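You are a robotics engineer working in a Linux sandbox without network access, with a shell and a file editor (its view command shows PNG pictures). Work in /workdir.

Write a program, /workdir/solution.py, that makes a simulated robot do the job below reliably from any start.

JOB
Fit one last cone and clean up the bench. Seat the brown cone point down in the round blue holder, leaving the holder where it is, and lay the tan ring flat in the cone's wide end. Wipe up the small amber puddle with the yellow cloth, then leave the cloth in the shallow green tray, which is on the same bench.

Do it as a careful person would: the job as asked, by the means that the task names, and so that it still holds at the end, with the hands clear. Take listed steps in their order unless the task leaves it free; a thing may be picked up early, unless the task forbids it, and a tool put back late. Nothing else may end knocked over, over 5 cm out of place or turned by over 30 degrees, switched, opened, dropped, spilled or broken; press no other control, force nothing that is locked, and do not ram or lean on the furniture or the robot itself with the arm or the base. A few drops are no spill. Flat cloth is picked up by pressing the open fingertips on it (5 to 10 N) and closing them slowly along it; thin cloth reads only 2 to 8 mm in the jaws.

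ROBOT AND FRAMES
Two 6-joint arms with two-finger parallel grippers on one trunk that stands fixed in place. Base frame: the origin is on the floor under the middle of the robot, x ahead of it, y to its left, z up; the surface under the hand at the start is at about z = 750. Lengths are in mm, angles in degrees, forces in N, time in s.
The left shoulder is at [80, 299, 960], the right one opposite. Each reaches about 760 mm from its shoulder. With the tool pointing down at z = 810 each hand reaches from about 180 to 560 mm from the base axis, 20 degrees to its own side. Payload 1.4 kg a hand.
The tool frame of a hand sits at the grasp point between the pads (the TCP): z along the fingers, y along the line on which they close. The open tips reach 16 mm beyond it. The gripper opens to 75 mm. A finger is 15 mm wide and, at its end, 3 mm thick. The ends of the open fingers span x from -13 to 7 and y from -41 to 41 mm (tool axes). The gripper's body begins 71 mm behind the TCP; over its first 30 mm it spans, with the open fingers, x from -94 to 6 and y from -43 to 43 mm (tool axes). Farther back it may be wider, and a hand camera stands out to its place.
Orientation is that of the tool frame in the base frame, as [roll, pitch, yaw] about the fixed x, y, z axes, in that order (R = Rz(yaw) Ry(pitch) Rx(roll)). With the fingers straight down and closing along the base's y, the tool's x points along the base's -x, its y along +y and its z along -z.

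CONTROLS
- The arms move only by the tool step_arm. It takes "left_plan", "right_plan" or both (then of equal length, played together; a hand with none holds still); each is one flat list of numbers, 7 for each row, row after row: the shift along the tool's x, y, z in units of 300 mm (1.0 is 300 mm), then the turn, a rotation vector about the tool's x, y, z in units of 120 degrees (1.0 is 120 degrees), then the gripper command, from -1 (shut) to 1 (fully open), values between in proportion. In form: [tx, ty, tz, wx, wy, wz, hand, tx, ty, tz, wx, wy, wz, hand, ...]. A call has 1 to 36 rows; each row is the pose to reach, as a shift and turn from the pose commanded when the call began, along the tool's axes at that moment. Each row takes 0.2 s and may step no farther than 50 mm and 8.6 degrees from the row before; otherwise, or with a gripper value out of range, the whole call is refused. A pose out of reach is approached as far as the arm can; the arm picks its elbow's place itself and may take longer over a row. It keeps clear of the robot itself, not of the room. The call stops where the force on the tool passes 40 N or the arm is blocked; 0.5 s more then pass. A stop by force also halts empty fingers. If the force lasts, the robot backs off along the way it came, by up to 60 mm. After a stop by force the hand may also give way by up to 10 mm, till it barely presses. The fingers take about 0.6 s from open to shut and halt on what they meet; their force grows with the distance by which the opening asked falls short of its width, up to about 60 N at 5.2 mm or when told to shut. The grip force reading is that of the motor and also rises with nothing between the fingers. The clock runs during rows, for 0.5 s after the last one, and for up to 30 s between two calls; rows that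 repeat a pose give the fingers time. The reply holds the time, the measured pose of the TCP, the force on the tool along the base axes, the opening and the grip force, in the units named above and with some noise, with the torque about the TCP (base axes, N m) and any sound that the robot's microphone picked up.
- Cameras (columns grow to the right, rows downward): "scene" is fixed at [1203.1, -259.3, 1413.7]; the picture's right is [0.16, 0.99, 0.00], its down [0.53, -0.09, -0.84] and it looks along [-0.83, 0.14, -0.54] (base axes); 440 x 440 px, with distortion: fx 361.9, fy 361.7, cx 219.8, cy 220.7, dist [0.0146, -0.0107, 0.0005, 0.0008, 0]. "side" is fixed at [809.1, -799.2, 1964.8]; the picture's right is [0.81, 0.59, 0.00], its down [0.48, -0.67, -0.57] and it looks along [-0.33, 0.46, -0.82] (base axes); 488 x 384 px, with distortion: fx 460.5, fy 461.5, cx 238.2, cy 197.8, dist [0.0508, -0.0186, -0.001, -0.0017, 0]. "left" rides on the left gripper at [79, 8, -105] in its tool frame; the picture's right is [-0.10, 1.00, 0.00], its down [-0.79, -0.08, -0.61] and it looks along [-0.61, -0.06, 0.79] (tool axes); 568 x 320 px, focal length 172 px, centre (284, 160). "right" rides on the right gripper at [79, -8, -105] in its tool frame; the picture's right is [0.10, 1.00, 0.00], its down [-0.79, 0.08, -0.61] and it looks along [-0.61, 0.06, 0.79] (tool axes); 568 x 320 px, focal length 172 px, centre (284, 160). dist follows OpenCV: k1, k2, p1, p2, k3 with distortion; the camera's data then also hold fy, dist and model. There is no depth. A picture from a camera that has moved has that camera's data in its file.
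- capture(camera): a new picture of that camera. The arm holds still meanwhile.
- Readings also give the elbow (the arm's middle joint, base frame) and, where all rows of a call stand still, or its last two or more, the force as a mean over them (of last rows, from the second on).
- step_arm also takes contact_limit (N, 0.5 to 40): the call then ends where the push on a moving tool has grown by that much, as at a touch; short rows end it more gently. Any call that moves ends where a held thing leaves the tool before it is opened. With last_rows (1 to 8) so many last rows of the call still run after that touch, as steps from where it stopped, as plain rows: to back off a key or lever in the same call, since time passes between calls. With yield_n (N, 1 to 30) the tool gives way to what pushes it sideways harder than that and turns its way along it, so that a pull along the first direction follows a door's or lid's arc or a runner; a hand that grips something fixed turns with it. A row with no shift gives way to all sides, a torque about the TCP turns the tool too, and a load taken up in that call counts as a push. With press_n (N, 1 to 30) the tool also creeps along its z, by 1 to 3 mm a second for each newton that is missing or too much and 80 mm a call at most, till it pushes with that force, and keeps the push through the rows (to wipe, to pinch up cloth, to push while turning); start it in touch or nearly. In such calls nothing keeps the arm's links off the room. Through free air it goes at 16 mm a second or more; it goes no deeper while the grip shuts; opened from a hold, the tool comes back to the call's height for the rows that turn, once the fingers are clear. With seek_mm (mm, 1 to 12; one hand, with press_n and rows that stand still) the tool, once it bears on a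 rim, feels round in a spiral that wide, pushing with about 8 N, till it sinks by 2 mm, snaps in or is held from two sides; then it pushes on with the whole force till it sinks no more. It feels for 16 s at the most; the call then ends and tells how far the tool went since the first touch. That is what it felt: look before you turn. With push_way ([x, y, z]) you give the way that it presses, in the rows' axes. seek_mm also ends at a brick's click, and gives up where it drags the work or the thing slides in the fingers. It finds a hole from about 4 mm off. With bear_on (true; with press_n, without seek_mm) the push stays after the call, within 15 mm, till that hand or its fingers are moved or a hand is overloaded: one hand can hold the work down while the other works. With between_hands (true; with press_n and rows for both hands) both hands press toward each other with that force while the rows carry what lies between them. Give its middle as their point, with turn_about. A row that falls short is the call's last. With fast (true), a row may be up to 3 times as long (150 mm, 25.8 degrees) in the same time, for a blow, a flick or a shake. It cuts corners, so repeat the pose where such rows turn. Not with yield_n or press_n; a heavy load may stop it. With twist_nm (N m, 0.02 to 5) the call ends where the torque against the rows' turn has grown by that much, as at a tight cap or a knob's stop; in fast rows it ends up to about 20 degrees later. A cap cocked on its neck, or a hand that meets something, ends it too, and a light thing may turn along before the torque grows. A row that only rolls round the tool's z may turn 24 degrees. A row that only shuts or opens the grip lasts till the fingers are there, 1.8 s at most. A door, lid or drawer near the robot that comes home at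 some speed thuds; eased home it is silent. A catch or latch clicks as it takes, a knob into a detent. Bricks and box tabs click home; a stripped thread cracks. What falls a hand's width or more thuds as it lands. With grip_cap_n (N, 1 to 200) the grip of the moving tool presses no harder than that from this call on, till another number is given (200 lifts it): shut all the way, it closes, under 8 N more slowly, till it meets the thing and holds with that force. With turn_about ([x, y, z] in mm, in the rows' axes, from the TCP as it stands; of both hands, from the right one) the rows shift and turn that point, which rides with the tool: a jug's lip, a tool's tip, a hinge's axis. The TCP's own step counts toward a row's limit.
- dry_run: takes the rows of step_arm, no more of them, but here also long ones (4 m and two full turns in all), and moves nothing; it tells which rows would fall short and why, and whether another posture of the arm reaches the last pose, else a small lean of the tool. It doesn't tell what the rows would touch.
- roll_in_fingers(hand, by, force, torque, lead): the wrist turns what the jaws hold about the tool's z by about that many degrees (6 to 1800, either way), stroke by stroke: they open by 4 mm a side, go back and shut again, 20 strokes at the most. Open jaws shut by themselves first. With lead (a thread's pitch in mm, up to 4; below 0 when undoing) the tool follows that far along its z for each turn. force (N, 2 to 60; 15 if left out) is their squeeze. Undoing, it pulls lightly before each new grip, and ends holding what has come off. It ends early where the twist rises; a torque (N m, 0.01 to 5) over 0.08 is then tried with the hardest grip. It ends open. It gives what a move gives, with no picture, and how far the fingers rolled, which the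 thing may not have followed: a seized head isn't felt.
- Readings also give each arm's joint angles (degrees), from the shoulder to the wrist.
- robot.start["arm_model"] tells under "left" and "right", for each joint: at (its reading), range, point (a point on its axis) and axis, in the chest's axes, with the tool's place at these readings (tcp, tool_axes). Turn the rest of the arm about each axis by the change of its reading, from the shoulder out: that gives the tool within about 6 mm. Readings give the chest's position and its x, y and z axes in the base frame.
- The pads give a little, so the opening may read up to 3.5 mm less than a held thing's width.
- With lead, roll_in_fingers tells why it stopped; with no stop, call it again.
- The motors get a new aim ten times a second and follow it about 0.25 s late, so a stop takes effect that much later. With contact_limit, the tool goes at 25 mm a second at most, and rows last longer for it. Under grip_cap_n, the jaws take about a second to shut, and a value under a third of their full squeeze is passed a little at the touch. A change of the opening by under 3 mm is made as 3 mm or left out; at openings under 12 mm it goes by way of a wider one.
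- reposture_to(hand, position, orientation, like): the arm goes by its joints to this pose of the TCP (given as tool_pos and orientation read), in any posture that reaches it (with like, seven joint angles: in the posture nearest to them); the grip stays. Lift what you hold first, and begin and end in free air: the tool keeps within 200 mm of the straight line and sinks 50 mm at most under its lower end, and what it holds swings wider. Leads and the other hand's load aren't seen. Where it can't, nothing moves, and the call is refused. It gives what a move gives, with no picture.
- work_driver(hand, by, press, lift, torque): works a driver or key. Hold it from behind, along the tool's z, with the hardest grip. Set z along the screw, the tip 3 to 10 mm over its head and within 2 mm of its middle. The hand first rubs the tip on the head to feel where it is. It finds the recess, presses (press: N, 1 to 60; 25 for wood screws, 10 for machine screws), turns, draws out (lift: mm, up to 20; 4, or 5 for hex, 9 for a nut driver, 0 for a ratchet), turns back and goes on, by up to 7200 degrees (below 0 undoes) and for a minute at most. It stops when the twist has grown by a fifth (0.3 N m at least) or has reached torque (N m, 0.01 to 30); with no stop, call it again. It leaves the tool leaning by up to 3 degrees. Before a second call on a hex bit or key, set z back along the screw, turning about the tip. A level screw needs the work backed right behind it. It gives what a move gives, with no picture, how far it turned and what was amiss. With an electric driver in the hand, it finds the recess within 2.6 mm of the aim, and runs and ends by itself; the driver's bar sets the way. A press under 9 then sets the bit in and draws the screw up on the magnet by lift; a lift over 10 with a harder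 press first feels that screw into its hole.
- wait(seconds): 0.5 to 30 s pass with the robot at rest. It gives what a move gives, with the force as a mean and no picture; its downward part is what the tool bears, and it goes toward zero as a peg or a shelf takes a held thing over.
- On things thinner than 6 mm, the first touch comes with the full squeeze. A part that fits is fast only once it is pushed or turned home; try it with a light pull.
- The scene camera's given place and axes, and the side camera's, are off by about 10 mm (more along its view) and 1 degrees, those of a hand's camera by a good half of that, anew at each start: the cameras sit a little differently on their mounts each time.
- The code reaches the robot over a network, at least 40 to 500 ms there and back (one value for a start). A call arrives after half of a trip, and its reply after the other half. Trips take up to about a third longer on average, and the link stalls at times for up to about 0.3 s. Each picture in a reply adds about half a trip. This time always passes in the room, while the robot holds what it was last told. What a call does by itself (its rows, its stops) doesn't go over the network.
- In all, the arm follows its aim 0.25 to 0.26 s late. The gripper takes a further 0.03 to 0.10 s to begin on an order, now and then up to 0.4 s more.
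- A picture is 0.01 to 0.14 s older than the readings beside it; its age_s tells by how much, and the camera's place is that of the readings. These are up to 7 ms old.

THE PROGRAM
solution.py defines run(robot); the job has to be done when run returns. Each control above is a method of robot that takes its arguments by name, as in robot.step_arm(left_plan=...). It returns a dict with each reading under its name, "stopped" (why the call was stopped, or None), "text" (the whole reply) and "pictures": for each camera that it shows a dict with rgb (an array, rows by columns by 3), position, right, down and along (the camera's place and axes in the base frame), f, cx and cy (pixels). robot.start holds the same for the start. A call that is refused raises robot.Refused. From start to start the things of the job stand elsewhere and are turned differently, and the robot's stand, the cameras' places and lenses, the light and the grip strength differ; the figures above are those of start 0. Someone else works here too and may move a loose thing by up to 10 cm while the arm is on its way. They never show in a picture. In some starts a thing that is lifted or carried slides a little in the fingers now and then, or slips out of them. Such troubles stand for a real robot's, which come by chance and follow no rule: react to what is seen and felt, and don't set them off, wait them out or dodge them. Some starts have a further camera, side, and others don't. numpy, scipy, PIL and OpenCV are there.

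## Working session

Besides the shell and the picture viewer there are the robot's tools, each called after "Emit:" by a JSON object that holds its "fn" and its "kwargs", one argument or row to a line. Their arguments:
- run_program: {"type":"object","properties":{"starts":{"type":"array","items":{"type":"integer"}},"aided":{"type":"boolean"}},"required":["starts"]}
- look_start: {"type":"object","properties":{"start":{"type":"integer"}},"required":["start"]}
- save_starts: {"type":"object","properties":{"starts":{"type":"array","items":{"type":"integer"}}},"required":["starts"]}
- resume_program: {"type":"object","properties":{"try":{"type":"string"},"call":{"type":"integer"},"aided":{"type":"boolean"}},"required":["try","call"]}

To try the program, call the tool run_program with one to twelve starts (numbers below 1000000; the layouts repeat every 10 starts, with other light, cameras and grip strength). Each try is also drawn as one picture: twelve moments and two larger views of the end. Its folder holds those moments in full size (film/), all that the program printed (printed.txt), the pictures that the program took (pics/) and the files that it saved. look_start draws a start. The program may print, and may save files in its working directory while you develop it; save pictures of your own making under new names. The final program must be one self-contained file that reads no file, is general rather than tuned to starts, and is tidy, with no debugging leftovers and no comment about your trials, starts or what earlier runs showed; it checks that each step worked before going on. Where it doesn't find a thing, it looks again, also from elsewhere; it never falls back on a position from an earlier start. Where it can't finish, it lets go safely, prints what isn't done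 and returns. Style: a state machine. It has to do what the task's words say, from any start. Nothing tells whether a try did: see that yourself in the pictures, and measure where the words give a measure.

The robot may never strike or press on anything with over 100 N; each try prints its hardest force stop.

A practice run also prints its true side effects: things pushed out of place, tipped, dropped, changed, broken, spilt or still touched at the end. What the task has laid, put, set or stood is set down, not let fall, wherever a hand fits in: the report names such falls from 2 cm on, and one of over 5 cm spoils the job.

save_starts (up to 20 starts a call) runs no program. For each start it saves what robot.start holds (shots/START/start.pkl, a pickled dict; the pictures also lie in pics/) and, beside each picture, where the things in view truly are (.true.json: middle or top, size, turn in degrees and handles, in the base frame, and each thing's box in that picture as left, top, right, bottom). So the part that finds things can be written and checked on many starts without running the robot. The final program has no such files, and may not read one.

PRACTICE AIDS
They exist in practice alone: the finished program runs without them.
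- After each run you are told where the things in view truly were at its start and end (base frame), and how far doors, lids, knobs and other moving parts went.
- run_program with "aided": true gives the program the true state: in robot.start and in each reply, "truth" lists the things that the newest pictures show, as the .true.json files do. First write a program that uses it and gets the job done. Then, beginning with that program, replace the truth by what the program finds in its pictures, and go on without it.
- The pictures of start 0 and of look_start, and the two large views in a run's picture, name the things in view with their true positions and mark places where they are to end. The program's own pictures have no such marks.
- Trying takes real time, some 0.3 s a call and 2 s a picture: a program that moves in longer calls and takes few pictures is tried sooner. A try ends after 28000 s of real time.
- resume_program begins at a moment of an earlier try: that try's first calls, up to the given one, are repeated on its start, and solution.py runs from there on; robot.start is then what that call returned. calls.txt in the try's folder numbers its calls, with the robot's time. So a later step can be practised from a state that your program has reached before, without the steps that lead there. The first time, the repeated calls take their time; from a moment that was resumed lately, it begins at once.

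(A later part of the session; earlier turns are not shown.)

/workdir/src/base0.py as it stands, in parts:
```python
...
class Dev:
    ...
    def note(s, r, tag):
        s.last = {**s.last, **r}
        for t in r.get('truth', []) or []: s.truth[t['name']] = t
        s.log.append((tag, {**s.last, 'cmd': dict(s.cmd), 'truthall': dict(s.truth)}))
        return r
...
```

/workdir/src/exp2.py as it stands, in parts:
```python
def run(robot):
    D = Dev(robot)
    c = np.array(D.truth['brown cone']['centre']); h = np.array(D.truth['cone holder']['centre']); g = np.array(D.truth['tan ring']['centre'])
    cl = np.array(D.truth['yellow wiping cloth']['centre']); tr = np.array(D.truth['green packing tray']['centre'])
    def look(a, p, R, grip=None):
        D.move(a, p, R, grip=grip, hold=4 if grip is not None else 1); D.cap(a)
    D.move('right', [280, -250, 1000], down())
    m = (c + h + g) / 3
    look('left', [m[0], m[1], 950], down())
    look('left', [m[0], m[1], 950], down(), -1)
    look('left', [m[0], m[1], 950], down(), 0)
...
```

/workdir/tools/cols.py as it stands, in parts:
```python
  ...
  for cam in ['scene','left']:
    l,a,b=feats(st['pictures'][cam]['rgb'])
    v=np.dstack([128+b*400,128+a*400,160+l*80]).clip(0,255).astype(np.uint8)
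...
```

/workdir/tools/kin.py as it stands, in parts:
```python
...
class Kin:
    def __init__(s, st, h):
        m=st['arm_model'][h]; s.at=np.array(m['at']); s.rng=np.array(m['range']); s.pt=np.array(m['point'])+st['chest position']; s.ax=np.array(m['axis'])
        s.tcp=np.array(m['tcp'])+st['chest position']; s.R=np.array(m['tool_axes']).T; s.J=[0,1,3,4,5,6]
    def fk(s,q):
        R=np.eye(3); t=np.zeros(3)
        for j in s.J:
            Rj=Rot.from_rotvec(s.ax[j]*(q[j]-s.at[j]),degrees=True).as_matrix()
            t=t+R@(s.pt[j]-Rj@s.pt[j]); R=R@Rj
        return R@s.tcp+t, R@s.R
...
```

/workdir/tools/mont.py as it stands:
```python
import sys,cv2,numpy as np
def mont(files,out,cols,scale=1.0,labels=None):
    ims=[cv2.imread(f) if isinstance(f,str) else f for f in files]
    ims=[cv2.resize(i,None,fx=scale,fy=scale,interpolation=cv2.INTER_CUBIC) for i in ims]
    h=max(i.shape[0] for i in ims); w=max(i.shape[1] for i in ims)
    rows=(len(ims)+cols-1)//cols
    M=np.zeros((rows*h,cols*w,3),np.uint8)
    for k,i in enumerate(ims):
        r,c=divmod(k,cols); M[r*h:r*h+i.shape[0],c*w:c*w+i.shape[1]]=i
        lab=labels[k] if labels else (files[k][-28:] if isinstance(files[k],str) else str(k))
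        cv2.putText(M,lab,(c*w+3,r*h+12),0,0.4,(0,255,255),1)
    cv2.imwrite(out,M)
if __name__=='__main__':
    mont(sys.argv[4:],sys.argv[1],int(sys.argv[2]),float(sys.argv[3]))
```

```bash
cd /workdir; cat > tools/vis0.py <<'E'
import numpy as np, cv2, pickle, glob
from scipy.spatial.transform import Rotation as Rot
from scipy.optimize import least_squares
from scipy import ndimage as ndi
np.set_printoptions(precision=2, suppress=True, linewidth=200)
def rv(w): return cv2.Rodrigues(np.radians(np.asarray(w,float)))[0]
def rvec(R): return np.degrees(cv2.Rodrigues(R)[0].ravel())
def T(R=np.eye(3),p=(0,0,0)):
    M=np.eye(4); M[:3,:3]=R; M[:3,3]=p; return M
def X6(x): return T(rv(x[3:]),x[:3])
def V6(M): return np.r_[M[:3,3],rvec(M[:3,:3])]
inv=np.linalg.inv
def ap(M,P): return P@M[:3,:3].T+M[:3,3]
def rpy(o): return Rot.from_euler('xyz', o, degrees=True).as_matrix()
class View:
    def __init__(s,pic):
        s.rgb=pic['rgb'].astype(np.float32); s.f=np.array([pic['f'],pic.get('fy',pic['f'])]); s.c=np.array([pic['cx'],pic['cy']])-0.5
        s.dist=np.array(pic.get('dist',np.zeros(5)),float)
        u,_,vt=np.linalg.svd(np.array([pic['right'],pic['down'],pic['along']]).T)
        s.T=T(u@vt,pic['position'])
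        L=np.log(cv2.GaussianBlur(s.rgb,(0,0),1.0)+6)
        l=L.mean(2); a=L[...,0]-L[...,1]; b=L[...,1]-L[...,2]
        sel=(l>np.percentile(l,55))&(np.abs(a)<.25)&(np.abs(b)<.3)
        s.l,s.a,s.b=l-np.median(l[sel]),a-np.median(a[sel]),b-np.median(b[sel])
        l,a,b=s.l,s.a,s.b
        s.m={'cone':(a>.14)&(l<-.55)&(b<a*.7)|((l<-.55)&(a>.3)&(b<.25)),'holder':(a<-.13)&(b<-.15),'ring':(a>.07)&(b>.09)&(b<.55)&(l>-1.1),'finger':(l<-.75)&(a<.12)&(a>-.2)&(b>-.2)}
    def proj(s,Xc):
        x=Xc[:,:2]/np.maximum(Xc[:,2:],1.)
        if s.dist.any():
            k1,k2,p1,p2,k3=s.dist; r2=(x**2).sum(1); u,v=x.T; g=1+k1*r2+k2*r2**2+k3*r2**3
            x=np.c_[u*g+2*p1*u*v+p2*(r2+2*u*u),v*g+p1*(r2+2*v*v)+2*p2*u*v]
        return x*s.f+s.c
    def at(s,im,uv):
        return cv2.remap(im,uv[...,0].astype(np.float32),uv[...,1].astype(np.float32),cv2.INTER_LINEAR,borderMode=cv2.BORDER_REPLICATE)
def ngon(r,z,n=6,ph=0):
    a=np.arange(n)*2*np.pi/n+ph; return np.c_[r*np.cos(a),r*np.sin(a),np.full(n,z)]
def samples(view,M,V,parts,gap=2.5):
    """contour samples of a union of convex parts; returns weights matrix W (samples x verts), uv, normal"""
    Xc=ap(M,V)
    if Xc[:,2].min()<15: return None
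    uv=view.proj(Xc); hulls=[p[cv2.convexHull(uv[p].astype(np.float32),returnPoints=False)[:,0]] for p in parts]
    I=[];J=[];Tt=[];N=[]
    for k,h in enumerate(hulls):
        h2=np.roll(h,-1); d=uv[h2]-uv[h]; ln=np.linalg.norm(d,axis=1); cum=np.r_[0,np.cumsum(ln)]
        pos=np.arange(gap/2,cum[-1],max(gap,cum[-1]/150)); e=np.searchsorted(cum,pos)-1; t=(pos-cum[e])/ln[e]
        n=np.c_[d[e,1],-d[e,0]]/ln[e,None]; q=uv[h[e]]+d[e]*t[:,None]
        n*=np.sign(((q-uv[h].mean(0))*n).sum(1))[:,None]
        keep=np.ones(len(q),bool)
        for m,o in enumerate(hulls):
            if m!=k: keep&=np.array([cv2.pointPolygonTest(uv[o].astype(np.float32),tuple(x),True)<-2 for x in q])
        z1,z2=Xc[h[e],2],Xc[h2[e],2]; t=t*z1/(t*z1+(1-t)*z2)
        I+=[h[e][keep]];J+=[h2[e][keep]];Tt+=[t[keep]];N+=[n[keep]]
    I,J,Tt,N=map(np.concatenate,(I,J,Tt,N))
    return I,J,Tt,N
def pts(V,S): return V[S[0]]*(1-S[2])[:,None]+V[S[1]]*S[2][:,None]
def edges(view,uv,n,name,reach):
    """nearest in->out transition of the colour class, refined on the picture itself"""
    H,W=view.l.shape
    t=np.arange(-reach,reach+.01,.5)
    if name=='socket': t0=np.zeros(len(uv)); ok=np.ones(len(uv),bool)
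    else:
        m=view.at(view.m[name].astype(np.float32),uv[:,None]+n[:,None]*t[None,:,None])>.5
        tr=m[:,:-1]&~m[:,1:]; cost=np.where(tr,np.abs(t[:-1]+.25-.5)[None],1e3); k=cost.argmin(1); ok=cost.min(1)<1e3; t0=t[k]+.25
    s=np.arange(-4,4.01,.25); tg=np.c_[-n[:,1],n[:,0]]
    P=uv[:,None]+n[:,None]*(t0[:,None]+s[None])[...,None]
    prof=sum(view.at(view.rgb,P+tg[:,None]*o) for o in(-1,0,1))/3
    y=prof@np.array([.3,.59,.11]); g=ndi.gaussian_filter1d(y,2.0,axis=1,order=1)
    g[:,np.abs(s)>2.3]=0; k=g.argmax(1).clip(8,len(s)-9); i=np.arange(len(k)); g0,g1,g2=g[i,k-1],g[i,k],g[i,k+1]
    ok&=(g1>.6)&(g0>0)&(g2>0)
    t1=t0+s[k]+.25*np.clip(.5*(g0-g2)/np.minimum(g0-2*g1+g2,-1e-6),-1,1)
    e=uv+n*t1[:,None]
    ok&=(e[:,0]>3)&(e[:,0]<W-4)&(e[:,1]>3)&(e[:,1]<H-4)
    if name!='socket':
        out=(e+n*3.5)[None]; ok&=view.at(view.l,out)[0]>-.6
        if name!='finger': ok&=view.at(view.m['finger'].astype(np.float32),(e-n*3)[None])[0]<.5
    return e,ok
def blobs(view,name,minpx=25):
    n,lab,st,cen=cv2.connectedComponentsWithStats(cv2.morphologyEx(view.m[name].astype(np.uint8),cv2.MORPH_OPEN,np.ones((3,3))))
    return [(cen[k],st[k,4]) for k in range(1,n) if st[k,4]>=minpx]
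SH=dict(cR=41.,cH=99.,c0=.5,hR=40.,hB=3.,hr=27.,hH=52.,hs=20.5,rR=33.5,rH=16.,rm=29.,rmH=16.,rb=25.)
def shapes(p):
    cone=np.r_[ngon(p['cR'],p['cH']),ngon(p['c0'],0)]
    hol=np.r_[ngon(p['hR'],0,48),ngon(p['hR'],p['hB'],48),ngon(p['hr'],0,48),ngon(p['hr'],p['hH'],48)]
    c=ngon(p['rR'],p['rH']); c2=np.roll(c,-1,0); m=ngon(p['rm'],p['rmH'],6,np.pi/6)
    top=np.concatenate([c*(1-t)*(1-2*t)+m*4*t*(1-t)+c2*t*(2*t-1) for t in(0,.2,.4,.6,.8)])
    ring=np.r_[top,ngon(p['rb'],0)]
    return {'cone':(cone,[np.arange(12)]),'holder':(hol,[np.arange(96),np.arange(96,192)]),'socket':(ngon(p['hs'],p['hH']),[np.arange(6)]),'ring':(ring,[np.arange(len(ring))])}
NAMES={'cone':'brown cone','holder':'cone holder','ring':'tan ring'}
def truth_poses(th):
    o={k:T(rv([0,0,th[n]['yaw']]),[*th[n]['centre'][:2],750]) for k,n in NAMES.items()}
    o['socket']=o['holder']; return o
def draw(view,obs,scale=3,box=None):
    im=cv2.resize((255*(view.rgb/255)**.7).astype(np.uint8)[...,::-1],None,fx=scale,fy=scale,interpolation=cv2.INTER_CUBIC)
    for uv,col in obs:
        for q in uv: cv2.circle(im,tuple(np.round(((q+.5)*scale-.5)*8).astype(int)),8,col,-1,cv2.LINE_AA,3)
    return im
E
cat > tools/calib1.py <<'E'
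import sys; sys.path.insert(0,'tools')
from vis0 import *
from mont import mont
def measure(v,C,obj,S,reach):
    out=[]
    for k,(V,parts) in S.items():
        if k=='socket' and reach>3: continue
        M=inv(C)@obj[k]; s=samples(v,M,V,parts)
        if s is None: continue
        uv=v.proj(ap(M,pts(V,s))); e,ok=edges(v,uv,s[3],k,reach)
        if k=='socket':
            ok&=v.at(v.m['holder'].astype(np.float32),(e+s[3]*3)[None])[0]>.9
            ok&=v.at(v.m['holder'].astype(np.float32),(e-s[3]*2)[None])[0]>.9
        if ok.sum()>5: out.append((k,tuple(x[ok] for x in s),e[ok]))
    return out
def resid(v,C,obj,S,meas):
    return np.concatenate([((v.proj(ap(inv(C)@obj[k],pts(S[k][0],s)))-e)*s[3]).sum(1) for k,s,e in meas]+[[]])
def fitcam(v,obj,S,C0=None):
    C=v.T if C0 is None else C0
    if C0 is None:
        best=None
        for wx in np.arange(-8,8.1,1):
          for wy in np.arange(-8,8.1,1):
            Ck=v.T@X6([0,0,0,wx,wy,0]); sc=0
            for k in NAMES:
                V=S[k][0]; P=V*.8+V.mean(0)*.2; Xc=ap(inv(Ck)@obj[k],P); sc+=(v.at(v.m[k].astype(np.float32),v.proj(Xc)[None])[0]*(Xc[:,2]>15)).mean()
            if best is None or sc>best[0]: best=(sc,Ck)
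        C=best[1]
    for reach in ((10,8,6,4,3,3,2) if C0 is None else (3,2)):
        meas=measure(v,C,obj,S,reach)
        r=least_squares(lambda x:np.r_[resid(v,C@X6(x),obj,S,meas)/(.15*reach),V6(inv(v.T)@C@X6(x))/[15,15,15,5,5,5]],np.zeros(6),loss='soft_l1')
        C=C@X6(r.x)
    return C,meas,np.sqrt(np.diag(inv(r.jac.T@r.jac)))
if __name__=='__main__':
    S=shapes(SH); data=[]
    for st in range(10):
        log=pickle.load(open(f'runs/003_start{st}/log.pkl','rb')); obj=truth_poses(log[0][1]['truthall'])
        for i,(tag,r) in enumerate(log):
            if tag in('cap','start') and 'left' in r['pictures']:
                v=View(r['pictures']['left']); C,meas,sd=fitcam(v,obj,S)
                data.append(dict(st=st,i=i,C=C,sd=sd,rms=np.sqrt(np.mean(resid(v,C,obj,S,meas)**2)),n=[(k,len(e)) for k,s,e in meas]))
    pickle.dump(data,open('view/cal1.pkl','wb'))
    print(np.percentile([d['rms'] for d in data],[5,25,50,75,95,100]))
E
time python3 tools/calib1.py
```

```text
[0.35 0.41 0.5  0.59 0.75 0.85]
real	0m29.543s
user	0m28.703s
sys	0m0.290s
```

```bash
cd /workdir; cat > tools/calib2.py <<'E'
import sys; sys.path.insert(0,'tools')
from calib1 import *
data=pickle.load(open('view/cal1.pkl','rb'))
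logs={st:pickle.load(open(f'runs/003_start{st}/log.pkl','rb')) for st in range(10)}
for d in data: d['v']=View(logs[d['st']][d['i']][1]['pictures']['left'])
objs={st:truth_poses(logs[st][0][1]['truthall']) for st in range(10)}
p=dict(SH); keys=[k for k in p if k not in('cH','hH')]+['bias','cu','cv']; p['bias']=0;p['cu']=0;p['cv']=0
from scipy.sparse import lil_matrix
for it in range(4):
    S=shapes(p)
    for d in data: d['meas']=measure(d['v'],d['C'],objs[d['st']],S,3)
    use=[d for d in data if len(d['meas'])>=3]
    # Gauss-Newton with Schur-free dense solve
    nG=len(keys)+10*9; nU=nG+6*len(use); H=np.zeros((nU,nU)); g=np.zeros(nU); allr=[]
    def rr(d,C,obj,S,p):
        v=d['v']; c0=v.c.copy(); v.c=c0+[p['cu'],p['cv']]
        r=resid(v,C,obj,S,d['meas'])+p['bias']; v.c=c0; return r
    Sk={k:shapes({**p,k:p[k]+.01}) for k in keys}
    def mod(o,x):
        o=dict(o)
        for j,k in enumerate(NAMES): o[k]=o[k]@X6([x[3*j],x[3*j+1],0,0,0,x[3*j+2]])
        o['socket']=o['holder']; return o
    for n,d in enumerate(use):
        o=objs[d['st']]; r=rr(d,d['C'],o,S,p); J=[];idx=[]
        for j,k in enumerate(keys): J.append((rr(d,d['C'],o,Sk[k],{**p,k:p[k]+.01})-r)/.01); idx.append(j)
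        for j in range(9): J.append((rr(d,d['C'],mod(o,np.eye(9)[j]*.01),S,p)-r)/.01); idx.append(len(keys)+9*d['st']+j)
        for j in range(6): J.append((rr(d,d['C']@X6(np.eye(6)[j]*.01),o,S,p)-r)/.01); idx.append(nG+6*n+j)
        J=np.array(J).T; w=1/(1+(r/.4)**2)/.3**2/10; H[np.ix_(idx,idx)]+=J.T@(J*w[:,None]); g[idx]+=J.T@(w*r); allr.append(r)
    for st in range(10):
        t=truth_poses(logs[st][0][1]['truthall'])
        for j,k in enumerate(NAMES):
            e=V6(inv(t[k])@objs[st][k])[[0,1,5]]; ii=len(keys)+9*st+3*j+np.arange(3); w=1/(.05 if k=='holder' else .3)**2; H[ii,ii]+=w; g[ii]+=w*e
    H[np.diag_indices(nU)]+=1e-3
    x=-np.linalg.solve(H,g)
    for j,k in enumerate(keys): p[k]+=x[j]
    for st in range(10): objs[st]=mod(objs[st],x[len(keys)+9*st:][:9])
    for n,d in enumerate(use): d['C']=d['C']@X6(x[nG+6*n:][:6])
    allr=np.concatenate(allr); print(np.sqrt((allr**2).mean()),np.median(np.abs(allr)),{k:round(float(v),2) for k,v in p.items()})
S=shapes(p); ims=[]
for d in data:
    if (d['st'],d['i']) in[(0,23),(4,25),(0,33),(4,33),(6,13),(9,27)]:
        v=d['v']; v.c=v.c+[p['cu'],p['cv']]; obs=[]
        for k,s,e in d['meas']: obs+=[(v.proj(ap(inv(d['C'])@objs[d['st']][k],pts(S[k][0],s))),(0,0,255)),(e,(0,255,0))]
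        ims.append(draw(v,obs,3)[:600,400:1300])
mont(ims,'view/a.png',2)
pickle.dump((p,objs,[{k:d[k] for k in('st','i','C','sd')} for d in use]),open('view/cal2.pkl','wb'))
E
time python3 tools/calib2.py
```

```text
0.5587473304635795 0.2325584255039127 {'cR': 40.64, 'cH': 99.0, 'c0': 1.66, 'hR': 40.14, 'hB': 6.24, 'hr': 27.46, 'hH': 52.0, 'hs': 21.24, 'rR': 34.07, 'rH': 14.75, 'rm': 29.0, 'rmH': 16.0, 'rb': 27.26, 'bias': -0.23, 'cu': 0.24, 'cv': -0.19}
0.4736276702399264 0.13741162633233395 {'cR': 40.57, 'cH': 99.0, 'c0': 1.98, 'hR': 40.23, 'hB': 7.05, 'hr': 27.62, 'hH': 52.0, 'hs': 21.5, 'rR': 34.3, 'rH': 13.84, 'rm': 29.1, 'rmH': 15.89, 'rb': 28.24, 'bias': -0.33, 'cu': 0.26, 'cv': -0.1}
0.45338839814213683 0.11807870313401045 {'cR': 40.55, 'cH': 99.0, 'c0': 2.08, 'hR': 40.26, 'hB': 7.2, 'hr': 27.68, 'hH': 52.0, 'hs': 21.59, 'rR': 34.39, 'rH': 13.29, 'rm': 29.11, 'rmH': 15.93, 'rb': 28.66, 'bias': -0.37, 'cu': 0.28, 'cv': -0.02}
0.44631643597166115 0.11474023240176479 {'cR': 40.55, 'cH': 99.0, 'c0': 2.12, 'hR': 40.28, 'hB': 7.25, 'hr': 27.71, 'hH': 52.0, 'hs': 21.63, 'rR': 34.44, 'rH': 12.97, 'rm': 29.07, 'rmH': 16.05, 'rb': 28.95, 'bias': -0.38, 'cu': 0.31, 'cv': 0.04}
real	0m9.806s
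user	0m8.214s
sys	0m1.617s
```

View /workdir/view/a.png

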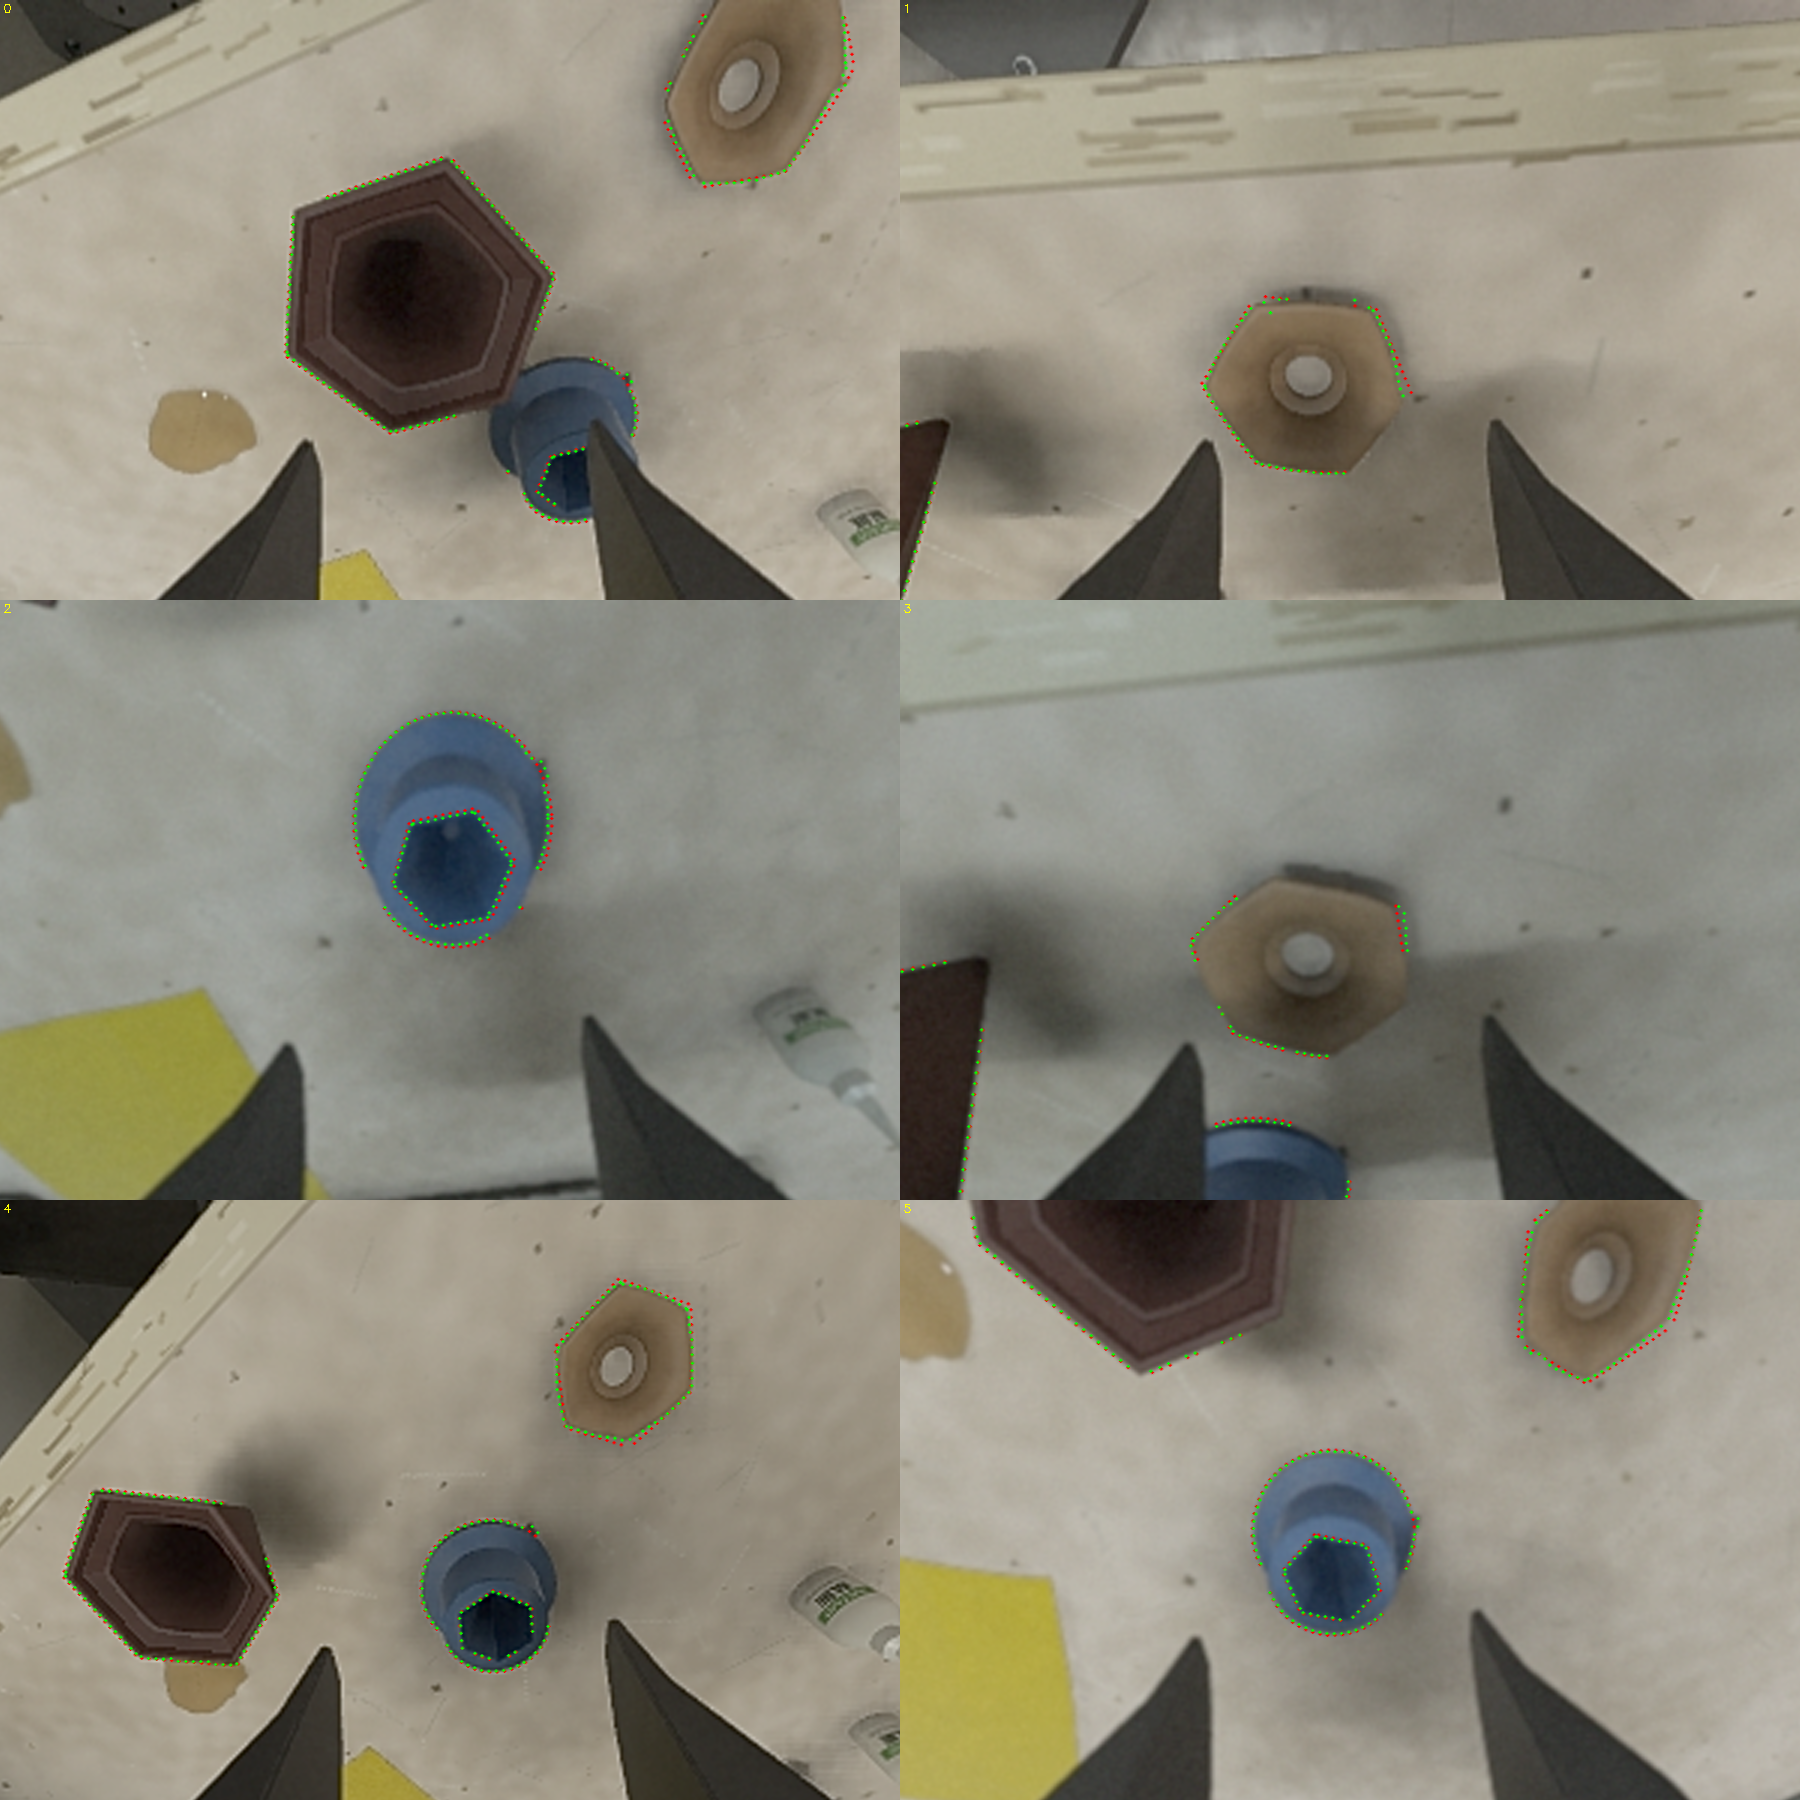

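```bash
cd /workdir; cat > tools/calib3.py <<'E'
import sys; sys.path.insert(0,'tools')
from vis0 import *
p,objs,use=pickle.load(open('view/cal2.pkl','rb'))
for st in (0,4,6):
    log=pickle.load(open(f'runs/003_start{st}/log.pkl','rb'))
    print('start',st)
    for d in use:
        if d['st']!=st: continue
        r=log[d['i']][1]; v=View(r['pictures']['left']); Tr=T(rpy(r['left_orientation']),r['left_tool_pos']); M=inv(Tr)@v.T
        Tt=d['C']@inv(M)
        print(d['i'],np.round(np.array(r['left_joint angles'])[[0,1,3,4,5,6]]).astype(int),'dp',np.round(Tt[:3,3]-Tr[:3,3],1),'dR',np.round(rvec(Tt[:3,:3]@Tr[:3,:3].T),1),'tool',np.round(V6(inv(Tr)@Tt),1))
print(M,V6(M))
E
python3 tools/calib3.py
```

```text
start 0
0 [  3  -4 106  78  90   3] dp [ 0.3  1.2 -2.6] dR [ 1.3 -0.3  2.3] tool [-0.3  1.2  2.6 -1.3 -0.3 -2.3]
3 [-1 17 91 72 90 -1] dp [-0.9 -0.9 -2.4] dR [ 1.4 -0.3  2.2] tool [ 0.9 -0.9  2.4 -1.4 -0.3 -2.2]
5 [-1 18 91 72 90 -1] dp [-0.9 -1.  -2.5] dR [ 1.4 -0.3  2.2] tool [ 0.9 -1.   2.5 -1.4 -0.3 -2.2]
7 [-1 18 91 72 90 -1] dp [-0.8 -1.1 -2.6] dR [ 1.4 -0.2  2.1] tool [ 0.8 -1.1  2.6 -1.4 -0.2 -2.1]
9 [-1 18 91 72 90 -1] dp [-1.  -1.1 -2.6] dR [ 1.4 -0.3  2.2] tool [ 1.  -1.1  2.6 -1.4 -0.3 -2.2]
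11 [-5 18 96 67 90 29] dp [-0.5 -0.7 -2.8] dR [ 1.3 -0.1  2. ] tool [ 0.8 -0.3  2.8 -1.  -0.8 -2. ]
13 [  3  18  96  67  90 -32] dp [-0.8  1.  -1.1] dR [ 1.6 -0.   2.4] tool [ 1.2  0.4  1.1 -1.3  0.9 -2.5]
15 [-1 18 94 53 90 -2] dp [-1.4 -0.8 -2.2] dR [0.5 0.1 2.3] tool [ 1.9 -0.8  1.7 -1.1  0.1 -2.1]
17 [ -6  14 107  61  70  -7] dp [-0.5 -0.9 -3.5] dR [1.4 0.9 2. ] tool [ 0.5  0.3  3.6 -1.4  0.2 -2.2]
19 [ 23  20  99  69 108  24] dp [ 2.9  1.7 -1.3] dR [ 1.2 -1.8  1.9] tool [-2.9  1.2  1.8 -1.2 -1.  -2.4]
21 [ 11  15 109  57  90  -4] dp [ 0.3  0.9 -2.1] dR [ 1.3 -0.4  2.2] tool [-0.   1.   2.1 -1.4 -0.  -2.2]
23 [ 10  19 102  58  90  -5] dp [ 0.4  0.4 -1.9] dR [ 1.4 -0.4  2.1] tool [-0.2  0.5  1.9 -1.5 -0.1 -2.1]
27 [ 0 34 80 67 90 19] dp [-0.7 -0.8 -3.1] dR [ 1.4 -0.2  2. ] tool [ 0.9 -0.5  3.1 -1.2 -0.7 -2. ]
29 [-15  14 108  58  90 -15] dp [-0.9 -1.7 -1.5] dR [1.2 0.4 2.2] tool [ 0.9 -1.7  1.5 -1.2  0.4 -2.2]
31 [-18  20 111  48  90 -18] dp [-0.6 -2.  -0.5] dR [1.1 0.4 2.1] tool [ 0.7 -2.   0.5 -1.1  0.4 -2.1]
35 [-17  11 100  70  90 -17] dp [-1.1 -0.4 -1.3] dR [1.2 0.3 2.4] tool [ 1.1 -0.4  1.3 -1.2  0.3 -2.4]
37 [-23  -3 103  80  90 -23] dp [-0.7 -1.5 -1.5] dR [0.9 0.4 2.1] tool [ 0.7 -1.5  1.5 -0.9  0.4 -2.1]
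start 4
0 [31 15 85 81 90 31] dp [-2.1 -4.4 -6.1] dR [-2.  -4.4  0.7] tool [ 2.  -4.5  6.2  2.  -4.4 -0.7]
3 [19 23 84 74 90 19] dp [-0.6 -3.1 -6.8] dR [-0.9 -4.6  0.5] tool [ 0.6 -3.1  6.8  0.9 -4.6 -0.5]
5 [19 23 84 74 90 19] dp [-0.3 -3.  -6.6] dR [-1.  -4.7  0.5] tool [ 0.3 -2.9  6.6  1.  -4.7 -0.5]
7 [19 23 84 74 90 19] dp [-0.3 -2.9 -6.5] dR [-1.  -4.6  0.5] tool [ 0.2 -2.9  6.5  1.  -4.6 -0.5]
9 [19 23 84 74 90 19] dp [-0.4 -2.9 -6.5] dR [-1.  -4.7  0.5] tool [ 0.4 -2.9  6.5  1.  -4.7 -0.5]
11 [16 21 92 68 90 50] dp [-1.9 -0.9 -6.5] dR [-0.4 -4.6  0.4] tool [ 2.1  0.3  6.5  3.  -3.6 -0.4]
13 [ 22  23  87  69  90 -12] dp [ 1.8 -4.3 -6.1] dR [-1.5 -4.1  0.6] tool [-3.9 -2.5  6.1 -1.1 -4.2 -0.6]
15 [18 23 88 55 94 17] dp [ 0.9 -3.  -1.7] dR [-1.2 -4.4  0.3] tool [-0.5 -3.   1.9  1.  -4.4 -0.5]
17 [ 16  13 109  52  71  17] dp [-0.6 -3.3 -5.9] dR [-0.7 -4.6  0.5] tool [ 0.5 -1.1  6.7  0.7 -4.5  1. ]
19 [ 40  36  75  82 105  42] dp [-1.8 -4.9 -9.9] dR [-2.8 -4.3  0.6] tool [ 1.8 -7.9  7.7  2.8 -3.8 -2. ]
21 [31 24 97 60 90 16] dp [-0.6 -6.1 -7.6] dR [-1.9 -4.2  0.5] tool [-1.  -6.1  7.5  0.7 -4.5 -0.6]
23 [29 28 90 62 90 14] dp [-0.6 -6.2 -7.5] dR [-1.7 -4.4  0.4] tool [-1.  -6.2  7.5  0.5 -4.6 -0.5]
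27 [13 36 76 68 90 33] dp [-1.1 -0.4 -7.5] dR [-0.4 -5.   0.1] tool [ 1.2 -0.1  7.5  2.1 -4.6 -0.1]
29 [ 13  15 106  59  90  13] dp [ 0.7 -0.9 -6.5] dR [-0.8 -4.8  0.5] tool [-0.7 -0.9  6.5  0.8 -4.8 -0.5]
31 [  9  20 111  49  90  10] dp [ 1.5  0.6 -5.6] dR [-0.2 -4.6  0.4] tool [-1.4  0.5  5.6  0.2 -4.6 -0.4]
33 [ 11  24 118  38  90  11] dp [ 2.   1.6 -6.3] dR [-0.4 -4.7  0.7] tool [-1.9  1.6  6.4  0.5 -4.7 -0.7]
35 [11 12 98 70 90 11] dp [ 0.8  1.  -6. ] dR [-0.5 -4.7  0.7] tool [-0.9  1.   6.   0.5 -4.7 -0.7]
37 [-23  -3 104  80  90 -23] dp [-2.3 12.3 -6.6] dR [ 1.2 -4.8  0.5] tool [ 2.2 12.3  6.6 -1.2 -4.8 -0.6]
start 6
0 [15 12 89 79 90 15] dp [-0.8 -2.  -4.3] dR [2.9 1.8 4.2] tool [ 0.8 -2.1  4.3 -2.9  1.8 -4.2]
3 [15 25 80 75 90 15] dp [-1.4 -1.5 -3.3] dR [2.8 1.7 4. ] tool [ 1.5 -1.6  3.3 -2.8  1.7 -4. ]
5 [15 26 80 75 90 15] dp [-1.5 -1.5 -3.6] dR [2.8 1.8 4. ] tool [ 1.5 -1.5  3.6 -2.8  1.8 -4. ]
7 [15 26 80 75 90 15] dp [-1.5 -1.5 -3.6] dR [2.8 1.8 4. ] tool [ 1.5 -1.5  3.6 -2.8  1.8 -4. ]
9 [15 26 80 75 90 15] dp [-1.6 -1.4 -3.6] dR [2.8 1.8 4. ] tool [ 1.6 -1.4  3.6 -2.8  1.8 -4. ]
11 [12 24 87 69 90 46] dp [ 2.7 -1.9 -4.7] dR [2.5 2.1 3.7] tool [-1.2 -3.2  4.7 -3.2  0.4 -3.7]
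13 [ 19  26  83  70  90 -16] dp [-5.6  1.8 -2.3] dR [3.2 1.5 4.2] tool [ 5.6 -1.7  2.3 -1.8  3.1 -4.2]
15 [14 26 84 56 93 13] dp [-2.4 -1.8 -6.2] dR [1.6 2.4 3.9] tool [ 3.8 -1.8  5.4 -2.4  2.4 -3.4]
17 [ 18  15 106  53  71  19] dp [-0.5  1.  -4.2] dR [3.1 3.1 4.1] tool [ 0.5  2.4  3.6 -3.1  1.6 -4.9]
19 [ 41  39  71  83 105  42] dp [ 5.7  5.2 -5.1] dR [ 3.5 -0.9  3.5] tool [-5.7  3.2  6.5 -3.5  0.3 -3.6]
21 [33 26 94 60 90 18] dp [-0.3  3.9 -4.3] dR [3.7 1.2 3.7] tool [ 1.3  3.7  4.4 -3.3  2.1 -3.7]
23 [30 30 87 63 90 16] dp [-0.2  3.2 -4. ] dR [3.5 1.  3.8] tool [ 1.1  3.   4.  -3.2  1.9 -3.7]
25 [14 48 57 74 90  9] dp [-1.2 -1.3 -3.5] dR [2.5 2.1 3.6] tool [ 1.2 -1.4  3.5 -2.4  2.3 -3.6]
27 [13 36 76 68 90 32] dp [ 0.7 -1.8 -4.4] dR [2.6 2.  3.8] tool [-0.2 -2.   4.3 -3.1  1.1 -3.8]
29 [-1 25 93 63 90  0] dp [-4.1 -5.1 -2.2] dR [1.7 2.5 4.1] tool [ 4.  -5.1  2.2 -1.7  2.5 -4.2]
31 [-3 30 96 54 90 -3] dp [-4.2 -6.7 -0.8] dR [1.6 2.6 4. ] tool [ 4.2 -6.7  0.8 -1.6  2.7 -3.9]
33 [ -2  33 103  44  90  -2] dp [-3.3 -3.9 -0.6] dR [1.6 2.8 3.7] tool [ 3.2 -3.9  0.6 -1.6  2.8 -3.7]
35 [-2 24 84 73 90 -2] dp [-3.3 -5.1 -2.1] dR [1.7 2.3 4.1] tool [ 3.2 -5.1  2.2 -1.6  2.4 -4.1]
37 [-23  -4 103  80  91 -23] dp [ -4.2 -13.2  -2.3] dR [0.5 2.6 4.3] tool [  4.2 -13.2   2.2  -0.5   2.6  -4.3]
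[[  -0.1    -0.79   -0.61   78.26]
 [   1.     -0.08   -0.06    7.73]
 [   0.     -0.61    0.79 -105.64]
 [   0.      0.      0.      1.  ]] [  78.26    7.73 -105.64  -28.32  -31.39   91.77]
```

```bash
cd /workdir; cat > tools/calib4.py <<'E'
import sys; sys.path.insert(0,'tools')
from vis0 import *
from kin import Kin
p,objs,use=pickle.load(open('view/cal2.pkl','rb'))
def delta(K,q,dq):
    q2=q.copy(); q2[K.J]+=dq
    p0,R0=K.fk(q); p1,R1=K.fk(q2); return T(R1,p1)@inv(T(R0,p0))
for st in range(10):
    log=pickle.load(open(f'runs/003_start{st}/log.pkl','rb')); K=Kin(log[0][1],'left'); D=[]
    for d in use:
        if d['st']!=st: continue
        r=log[d['i']][1]; v=View(r['pictures']['left']); D.append((np.array(r['left_joint angles']),v.T,d['C'],d['i']))
    def f(x,raw=False):
        out=[V6(inv(C)@delta(K,q,x[:6])@Tr@X6(x[6:12])) for q,Tr,C,i in D]
        if raw: return np.array(out)
        return np.r_[(np.array(out)/[.5,.5,.5,.15,.15,.15]).ravel(),x/np.r_[[3]*6,[4]*3,[.5]*3]]
    r=least_squares(f,np.zeros(12),loss='soft_l1'); e=f(r.x,True)
    print(st,'dq',r.x[:6],'mount',r.x[6:],'rms',np.sqrt((e**2).mean(0)))
    if st in(4,6): print(np.c_[[d[3] for d in D],e])
E
python3 tools/calib4.py
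```

```text
0 dq [ 0.67 -0.28  0.31  0.    1.79  2.77] mount [ 0.76 -1.19  2.45 -0.17 -0.3  -0.35] rms [0.74 0.73 0.57 0.12 0.14 0.1 ]
1 dq [ 0.52  0.31 -0.5   2.25  0.42 -3.96] mount [ 1.8   4.85  4.45 -0.65 -0.57 -0.33] rms [1.78 2.28 1.49 0.84 0.22 0.2 ]
2 dq [-0.52  0.28 -0.81  0.37 -1.55 -4.04] mount [ 3.73 -4.17  4.72 -0.89  0.98  0.34] rms [0.98 0.79 0.69 0.13 0.19 0.16]
3 dq [ 0.28 -0.17  0.26  2.61  1.16  0.43] mount [-2.06  6.92  9.23 -0.63  0.19  0.23] rms [2.73 0.82 0.66 0.16 0.15 0.18]
4 dq [ 0.41 -0.57  0.24 -3.59  0.81  0.76] mount [  2.2  -15.91  -4.18  -0.69  -0.23  -0.35] rms [3.8  1.41 1.32 0.25 0.14 0.23]
[[ 0.   -0.13  0.05  0.76 -0.03 -0.    0.3 ]
 [ 3.    0.98  0.51  0.05 -0.02 -0.09 -0.08]
 [ 5.    0.61  0.41  0.02  0.05 -0.02 -0.  ]
 [ 7.    0.58  0.23  0.03  0.02 -0.04 -0.02]
 [ 9.    0.63  0.48  0.08  0.09 -0.06 -0.  ]
 [11.   -9.33 -1.48 -1.27 -0.2   0.05 -0.05]
 [13.    7.67 -3.11 -2.46 -0.11 -0.05  0.05]
 [15.   -0.1  -2.78  3.09 -0.19  0.23 -0.15]
 [17.   -0.12 -0.02  0.56  0.16  0.04 -0.34]
 [19.    0.27  0.26 -2.46 -0.28  0.01  0.63]
 [21.    4.4  -0.21 -1.41 -0.13 -0.07 -0.02]
 [23.    4.89  0.35 -1.42 -0.01 -0.1  -0.16]
 [27.   -6.81  1.78 -1.03  0.21  0.34 -0.2 ]
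 [29.   -0.32  0.03  0.22  0.13  0.18  0.09]
 [31.   -0.45 -1.02  0.68 -0.07 -0.02 -0.16]
 [33.   -1.61 -0.26  0.01  0.06 -0.13  0.16]
 [35.   -0.94 -0.65  0.52  0.05 -0.1   0.21]
 [37.   -4.31  3.27  1.22  0.94  0.34  0.37]]
5 dq [-0.1   0.66 -0.79  1.5  -0.52 -3.8 ] mount [-0.82 -3.03  9.07  0.13 -0.34 -0.08] rms [1.11 0.47 0.71 0.14 0.15 0.21]
6 dq [-0.16  0.05  0.31  2.54  1.96  3.93] mount [-7.73  4.1   7.78 -0.29 -0.01  0.08] rms [2.45 1.03 1.03 0.21 0.29 0.23]
[[ 0.    1.27  0.12 -0.95  0.12 -0.32  0.08]
 [ 3.    0.48  0.15  0.19  0.18 -0.13 -0.02]
 [ 5.    0.36  0.18 -0.04  0.1  -0.07  0.01]
 [ 7.    0.34  0.16  0.05  0.09 -0.07 -0.02]
 [ 9.    0.27  0.29  0.09  0.13 -0.07 -0.  ]
 [11.    4.96  2.04  2.43 -0.17  0.38 -0.04]
 [13.   -4.7   0.09  0.47 -0.11 -0.62 -0.11]
 [15.   -0.47  1.33 -0.69 -0.39  0.48 -0.15]
 [17.   -2.91  0.05 -0.44 -0.04 -0.2  -0.1 ]
 [19.   -0.52 -0.14 -2.38  0.08 -0.3   0.2 ]
 [21.   -3.98 -0.26 -0.79 -0.37 -0.15 -0.45]
 [23.   -3.62 -0.13 -0.77 -0.03 -0.21 -0.39]
 [25.   -1.58 -1.35 -0.83 -0.13  0.35 -0.23]
 [27.    2.9   0.91  1.   -0.09  0.24 -0.01]
 [29.    0.28 -0.46  0.67  0.03  0.16  0.38]
 [31.    1.09 -1.68  1.54 -0.    0.26  0.19]
 [33.   -1.95 -2.82  0.98 -0.14  0.46  0.04]
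 [35.   -0.09 -0.51  0.29  0.28  0.16  0.31]
 [37.    3.37  0.26 -0.3   0.51  0.02  0.45]]
7 dq [-0.32  0.2  -0.3   1.08 -0.17  0.61] mount [ 2.23  0.14  1.81  0.45 -0.41 -0.55] rms [1.17 1.02 0.93 0.2  0.13 0.18]
8 dq [ 1.02  0.12 -0.13  0.98  3.05  1.87] mount [-0.8   4.07 12.72 -0.27  0.24  0.18] rms [1.37 1.06 0.83 0.26 0.22 0.18]
9 dq [ 0.06  0.27 -0.59  0.3  -0.08 -1.36] mount [ 1.95 -1.27 -3.4  -0.34  0.73  0.35] rms [0.59 0.96 0.59 0.16 0.16 0.2 ]
```

```bash
cd /workdir; cat > tools/calib4.py <<'E'
import sys; sys.path.insert(0,'tools')
from vis0 import *
from kin import Kin
p,objs,use=pickle.load(open('view/cal2.pkl','rb'))
def delta(K,q,dq):
    q2=q.copy(); q2[K.J]+=dq
    p0,R0=K.fk(q); p1,R1=K.fk(q2); return T(R1,p1)@inv(T(R0,p0))
for st in range(10):
    log=pickle.load(open(f'runs/003_start{st}/log.pkl','rb')); K=Kin(log[0][1],'left'); D=[]
    for d in use:
        if d['st']!=st: continue
        r=log[d['i']][1]; v=View(r['pictures']['left']); D.append((np.array(r['left_joint angles']),v.T,d['C'],d['i']))
    def f(x,raw=False):
        out=[V6(inv(C)@T(p=x[12:15])@delta(K,q,x[:6])@Tr@X6(x[6:12])) for q,Tr,C,i in D]
        if raw: return np.array(out)
        return np.r_[(np.array(out)/[.5,.5,.5,.15,.15,.15]).ravel(),x/np.r_[[3]*6,[4]*3,[.5]*3,[20]*3]]
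    r=least_squares(f,np.zeros(15),loss='soft_l1'); e=f(r.x,True)
    K0=delta(K,K.at.copy(),r.x[:6]); 
    print(st,'dq',r.x[:6],'mount',r.x[6:12],'base',r.x[12:],'rms',np.sqrt((e**2).mean(0)),'at start',ap(K0,K.tcp)-K.tcp+r.x[12:])
    if st in(4,): print(np.c_[[d[3] for d in D],e])
E
python3 tools/calib4.py
```

```text
0 dq [ 0.39 -0.54  0.53  0.11  1.85  2.44] mount [ 1.41 -1.    0.72 -0.26 -0.31 -0.42] base [ 2.21 -2.39 -2.1 ] rms [0.55 0.72 0.45 0.12 0.15 0.1 ] at start [-0.42 -0.15 -2.2 ]
1 dq [ 0.57 -0.17 -0.32  2.77  0.45 -3.88] mount [ 0.82  1.11 -1.77 -0.87 -0.61 -0.3 ] base [ 9.22 -0.09 -5.73] rms [0.73 2.24 1.35 0.83 0.22 0.19] at start [-1.17  3.74 -1.67]
2 dq [-0.59  0.36 -1.44  0.92 -1.56 -4.07] mount [ 4.11  0.2   3.21 -0.89  0.96  0.37] base [-3.31 -0.43 -6.12] rms [0.73 0.74 0.42 0.13 0.19 0.16] at start [-1.4   0.43 -1.48]
3 dq [ 0.14 -0.68  0.66  2.74  1.17  0.27] mount [-2.03  1.1  -0.73 -0.65  0.2   0.21] base [12.85 -1.7  -5.56] rms [0.6  0.39 0.48 0.16 0.15 0.18] at start [-1.21  2.71 -3.16]
4 dq [ 0.16  0.43 -0.87 -3.59  0.62  0.51] mount [ 4.18 -4.23  5.46 -0.62 -0.08 -0.23] base [-20.28  -0.21   0.72] rms [0.74 0.88 0.72 0.22 0.15 0.23] at start [-3.75 -9.36 -0.41]
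[[ 0.   -1.13  0.03  0.48  0.01 -0.02  0.29]
 [ 3.    1.27  0.13  0.1  -0.01 -0.1  -0.09]
 [ 5.    0.89  0.07  0.02  0.05 -0.03 -0.01]
 [ 7.    0.86 -0.11  0.03  0.02 -0.04 -0.02]
 [ 9.    0.92  0.14  0.09  0.09 -0.06 -0.01]
 [11.    0.1  -0.03 -0.38 -0.09  0.04 -0.06]
 [13.   -0.75 -0.58  0.11 -0.2  -0.01  0.08]
 [15.    0.28 -0.2   0.43 -0.19  0.27 -0.11]
 [17.   -0.12  0.23  0.54  0.08  0.02 -0.3 ]
 [19.   -1.   -0.75 -2.69 -0.11  0.01  0.61]
 [21.   -0.34  0.28 -0.44 -0.13 -0.08 -0.03]
 [23.    0.5   0.63 -0.52 -0.02 -0.09 -0.17]
 [27.   -0.38  0.95 -0.36  0.27  0.33 -0.21]
 [29.    0.27  0.19 -0.01  0.11  0.18  0.09]
 [31.    0.51 -1.06  0.55 -0.09 -0.02 -0.16]
 [33.   -0.85 -0.54  0.1   0.04 -0.13  0.16]
 [35.   -0.22 -0.48  0.23  0.02 -0.1   0.21]
 [37.   -1.16  3.15 -0.39  0.82  0.4   0.42]]
5 dq [-0.13  0.07 -0.21  1.73 -0.54 -3.85] mount [-1.07 -4.93  7.39 -0.07 -0.32 -0.07] base [ 5.31 -0.78 -2.16] rms [0.62 0.33 0.69 0.14 0.16 0.2 ] at start [-0.7   4.03 -0.22]
6 dq [-0.18 -0.56  1.09  2.55  2.03  3.9 ] mount [-5.68 -0.8  -0.51 -0.44 -0.07  0.01] base [11.76 -2.96 -4.65] rms [0.94 0.81 0.77 0.21 0.3  0.22] at start [-1.13  4.55 -4.36]
7 dq [-0.49 -0.35  0.4   1.12 -0.04  0.42] mount [ 2.82  0.49 -1.48  0.29 -0.52 -0.65] base [ 3.93 -2.7  -3.58] rms [0.64 1.09 0.76 0.22 0.14 0.18] at start [-0.65  1.84 -2.67]
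8 dq [ 0.77 -0.17  0.18  1.03  3.06  1.59] mount [ 0.24  2.6   7.89 -0.35  0.26  0.14] base [ 5.44 -2.99 -3.57] rms [0.86 0.83 0.7  0.25 0.23 0.18] at start [ 1.31  2.15 -2.99]
9 dq [-0.1   0.28 -0.79  0.5  -0.05 -1.54] mount [ 2.56  0.04 -4.06 -0.35  0.72  0.31] base [-0.86 -1.61 -2.13] rms [0.67 0.82 0.57 0.16 0.16 0.2 ] at start [ 0.08 -0.51  0.04]
```

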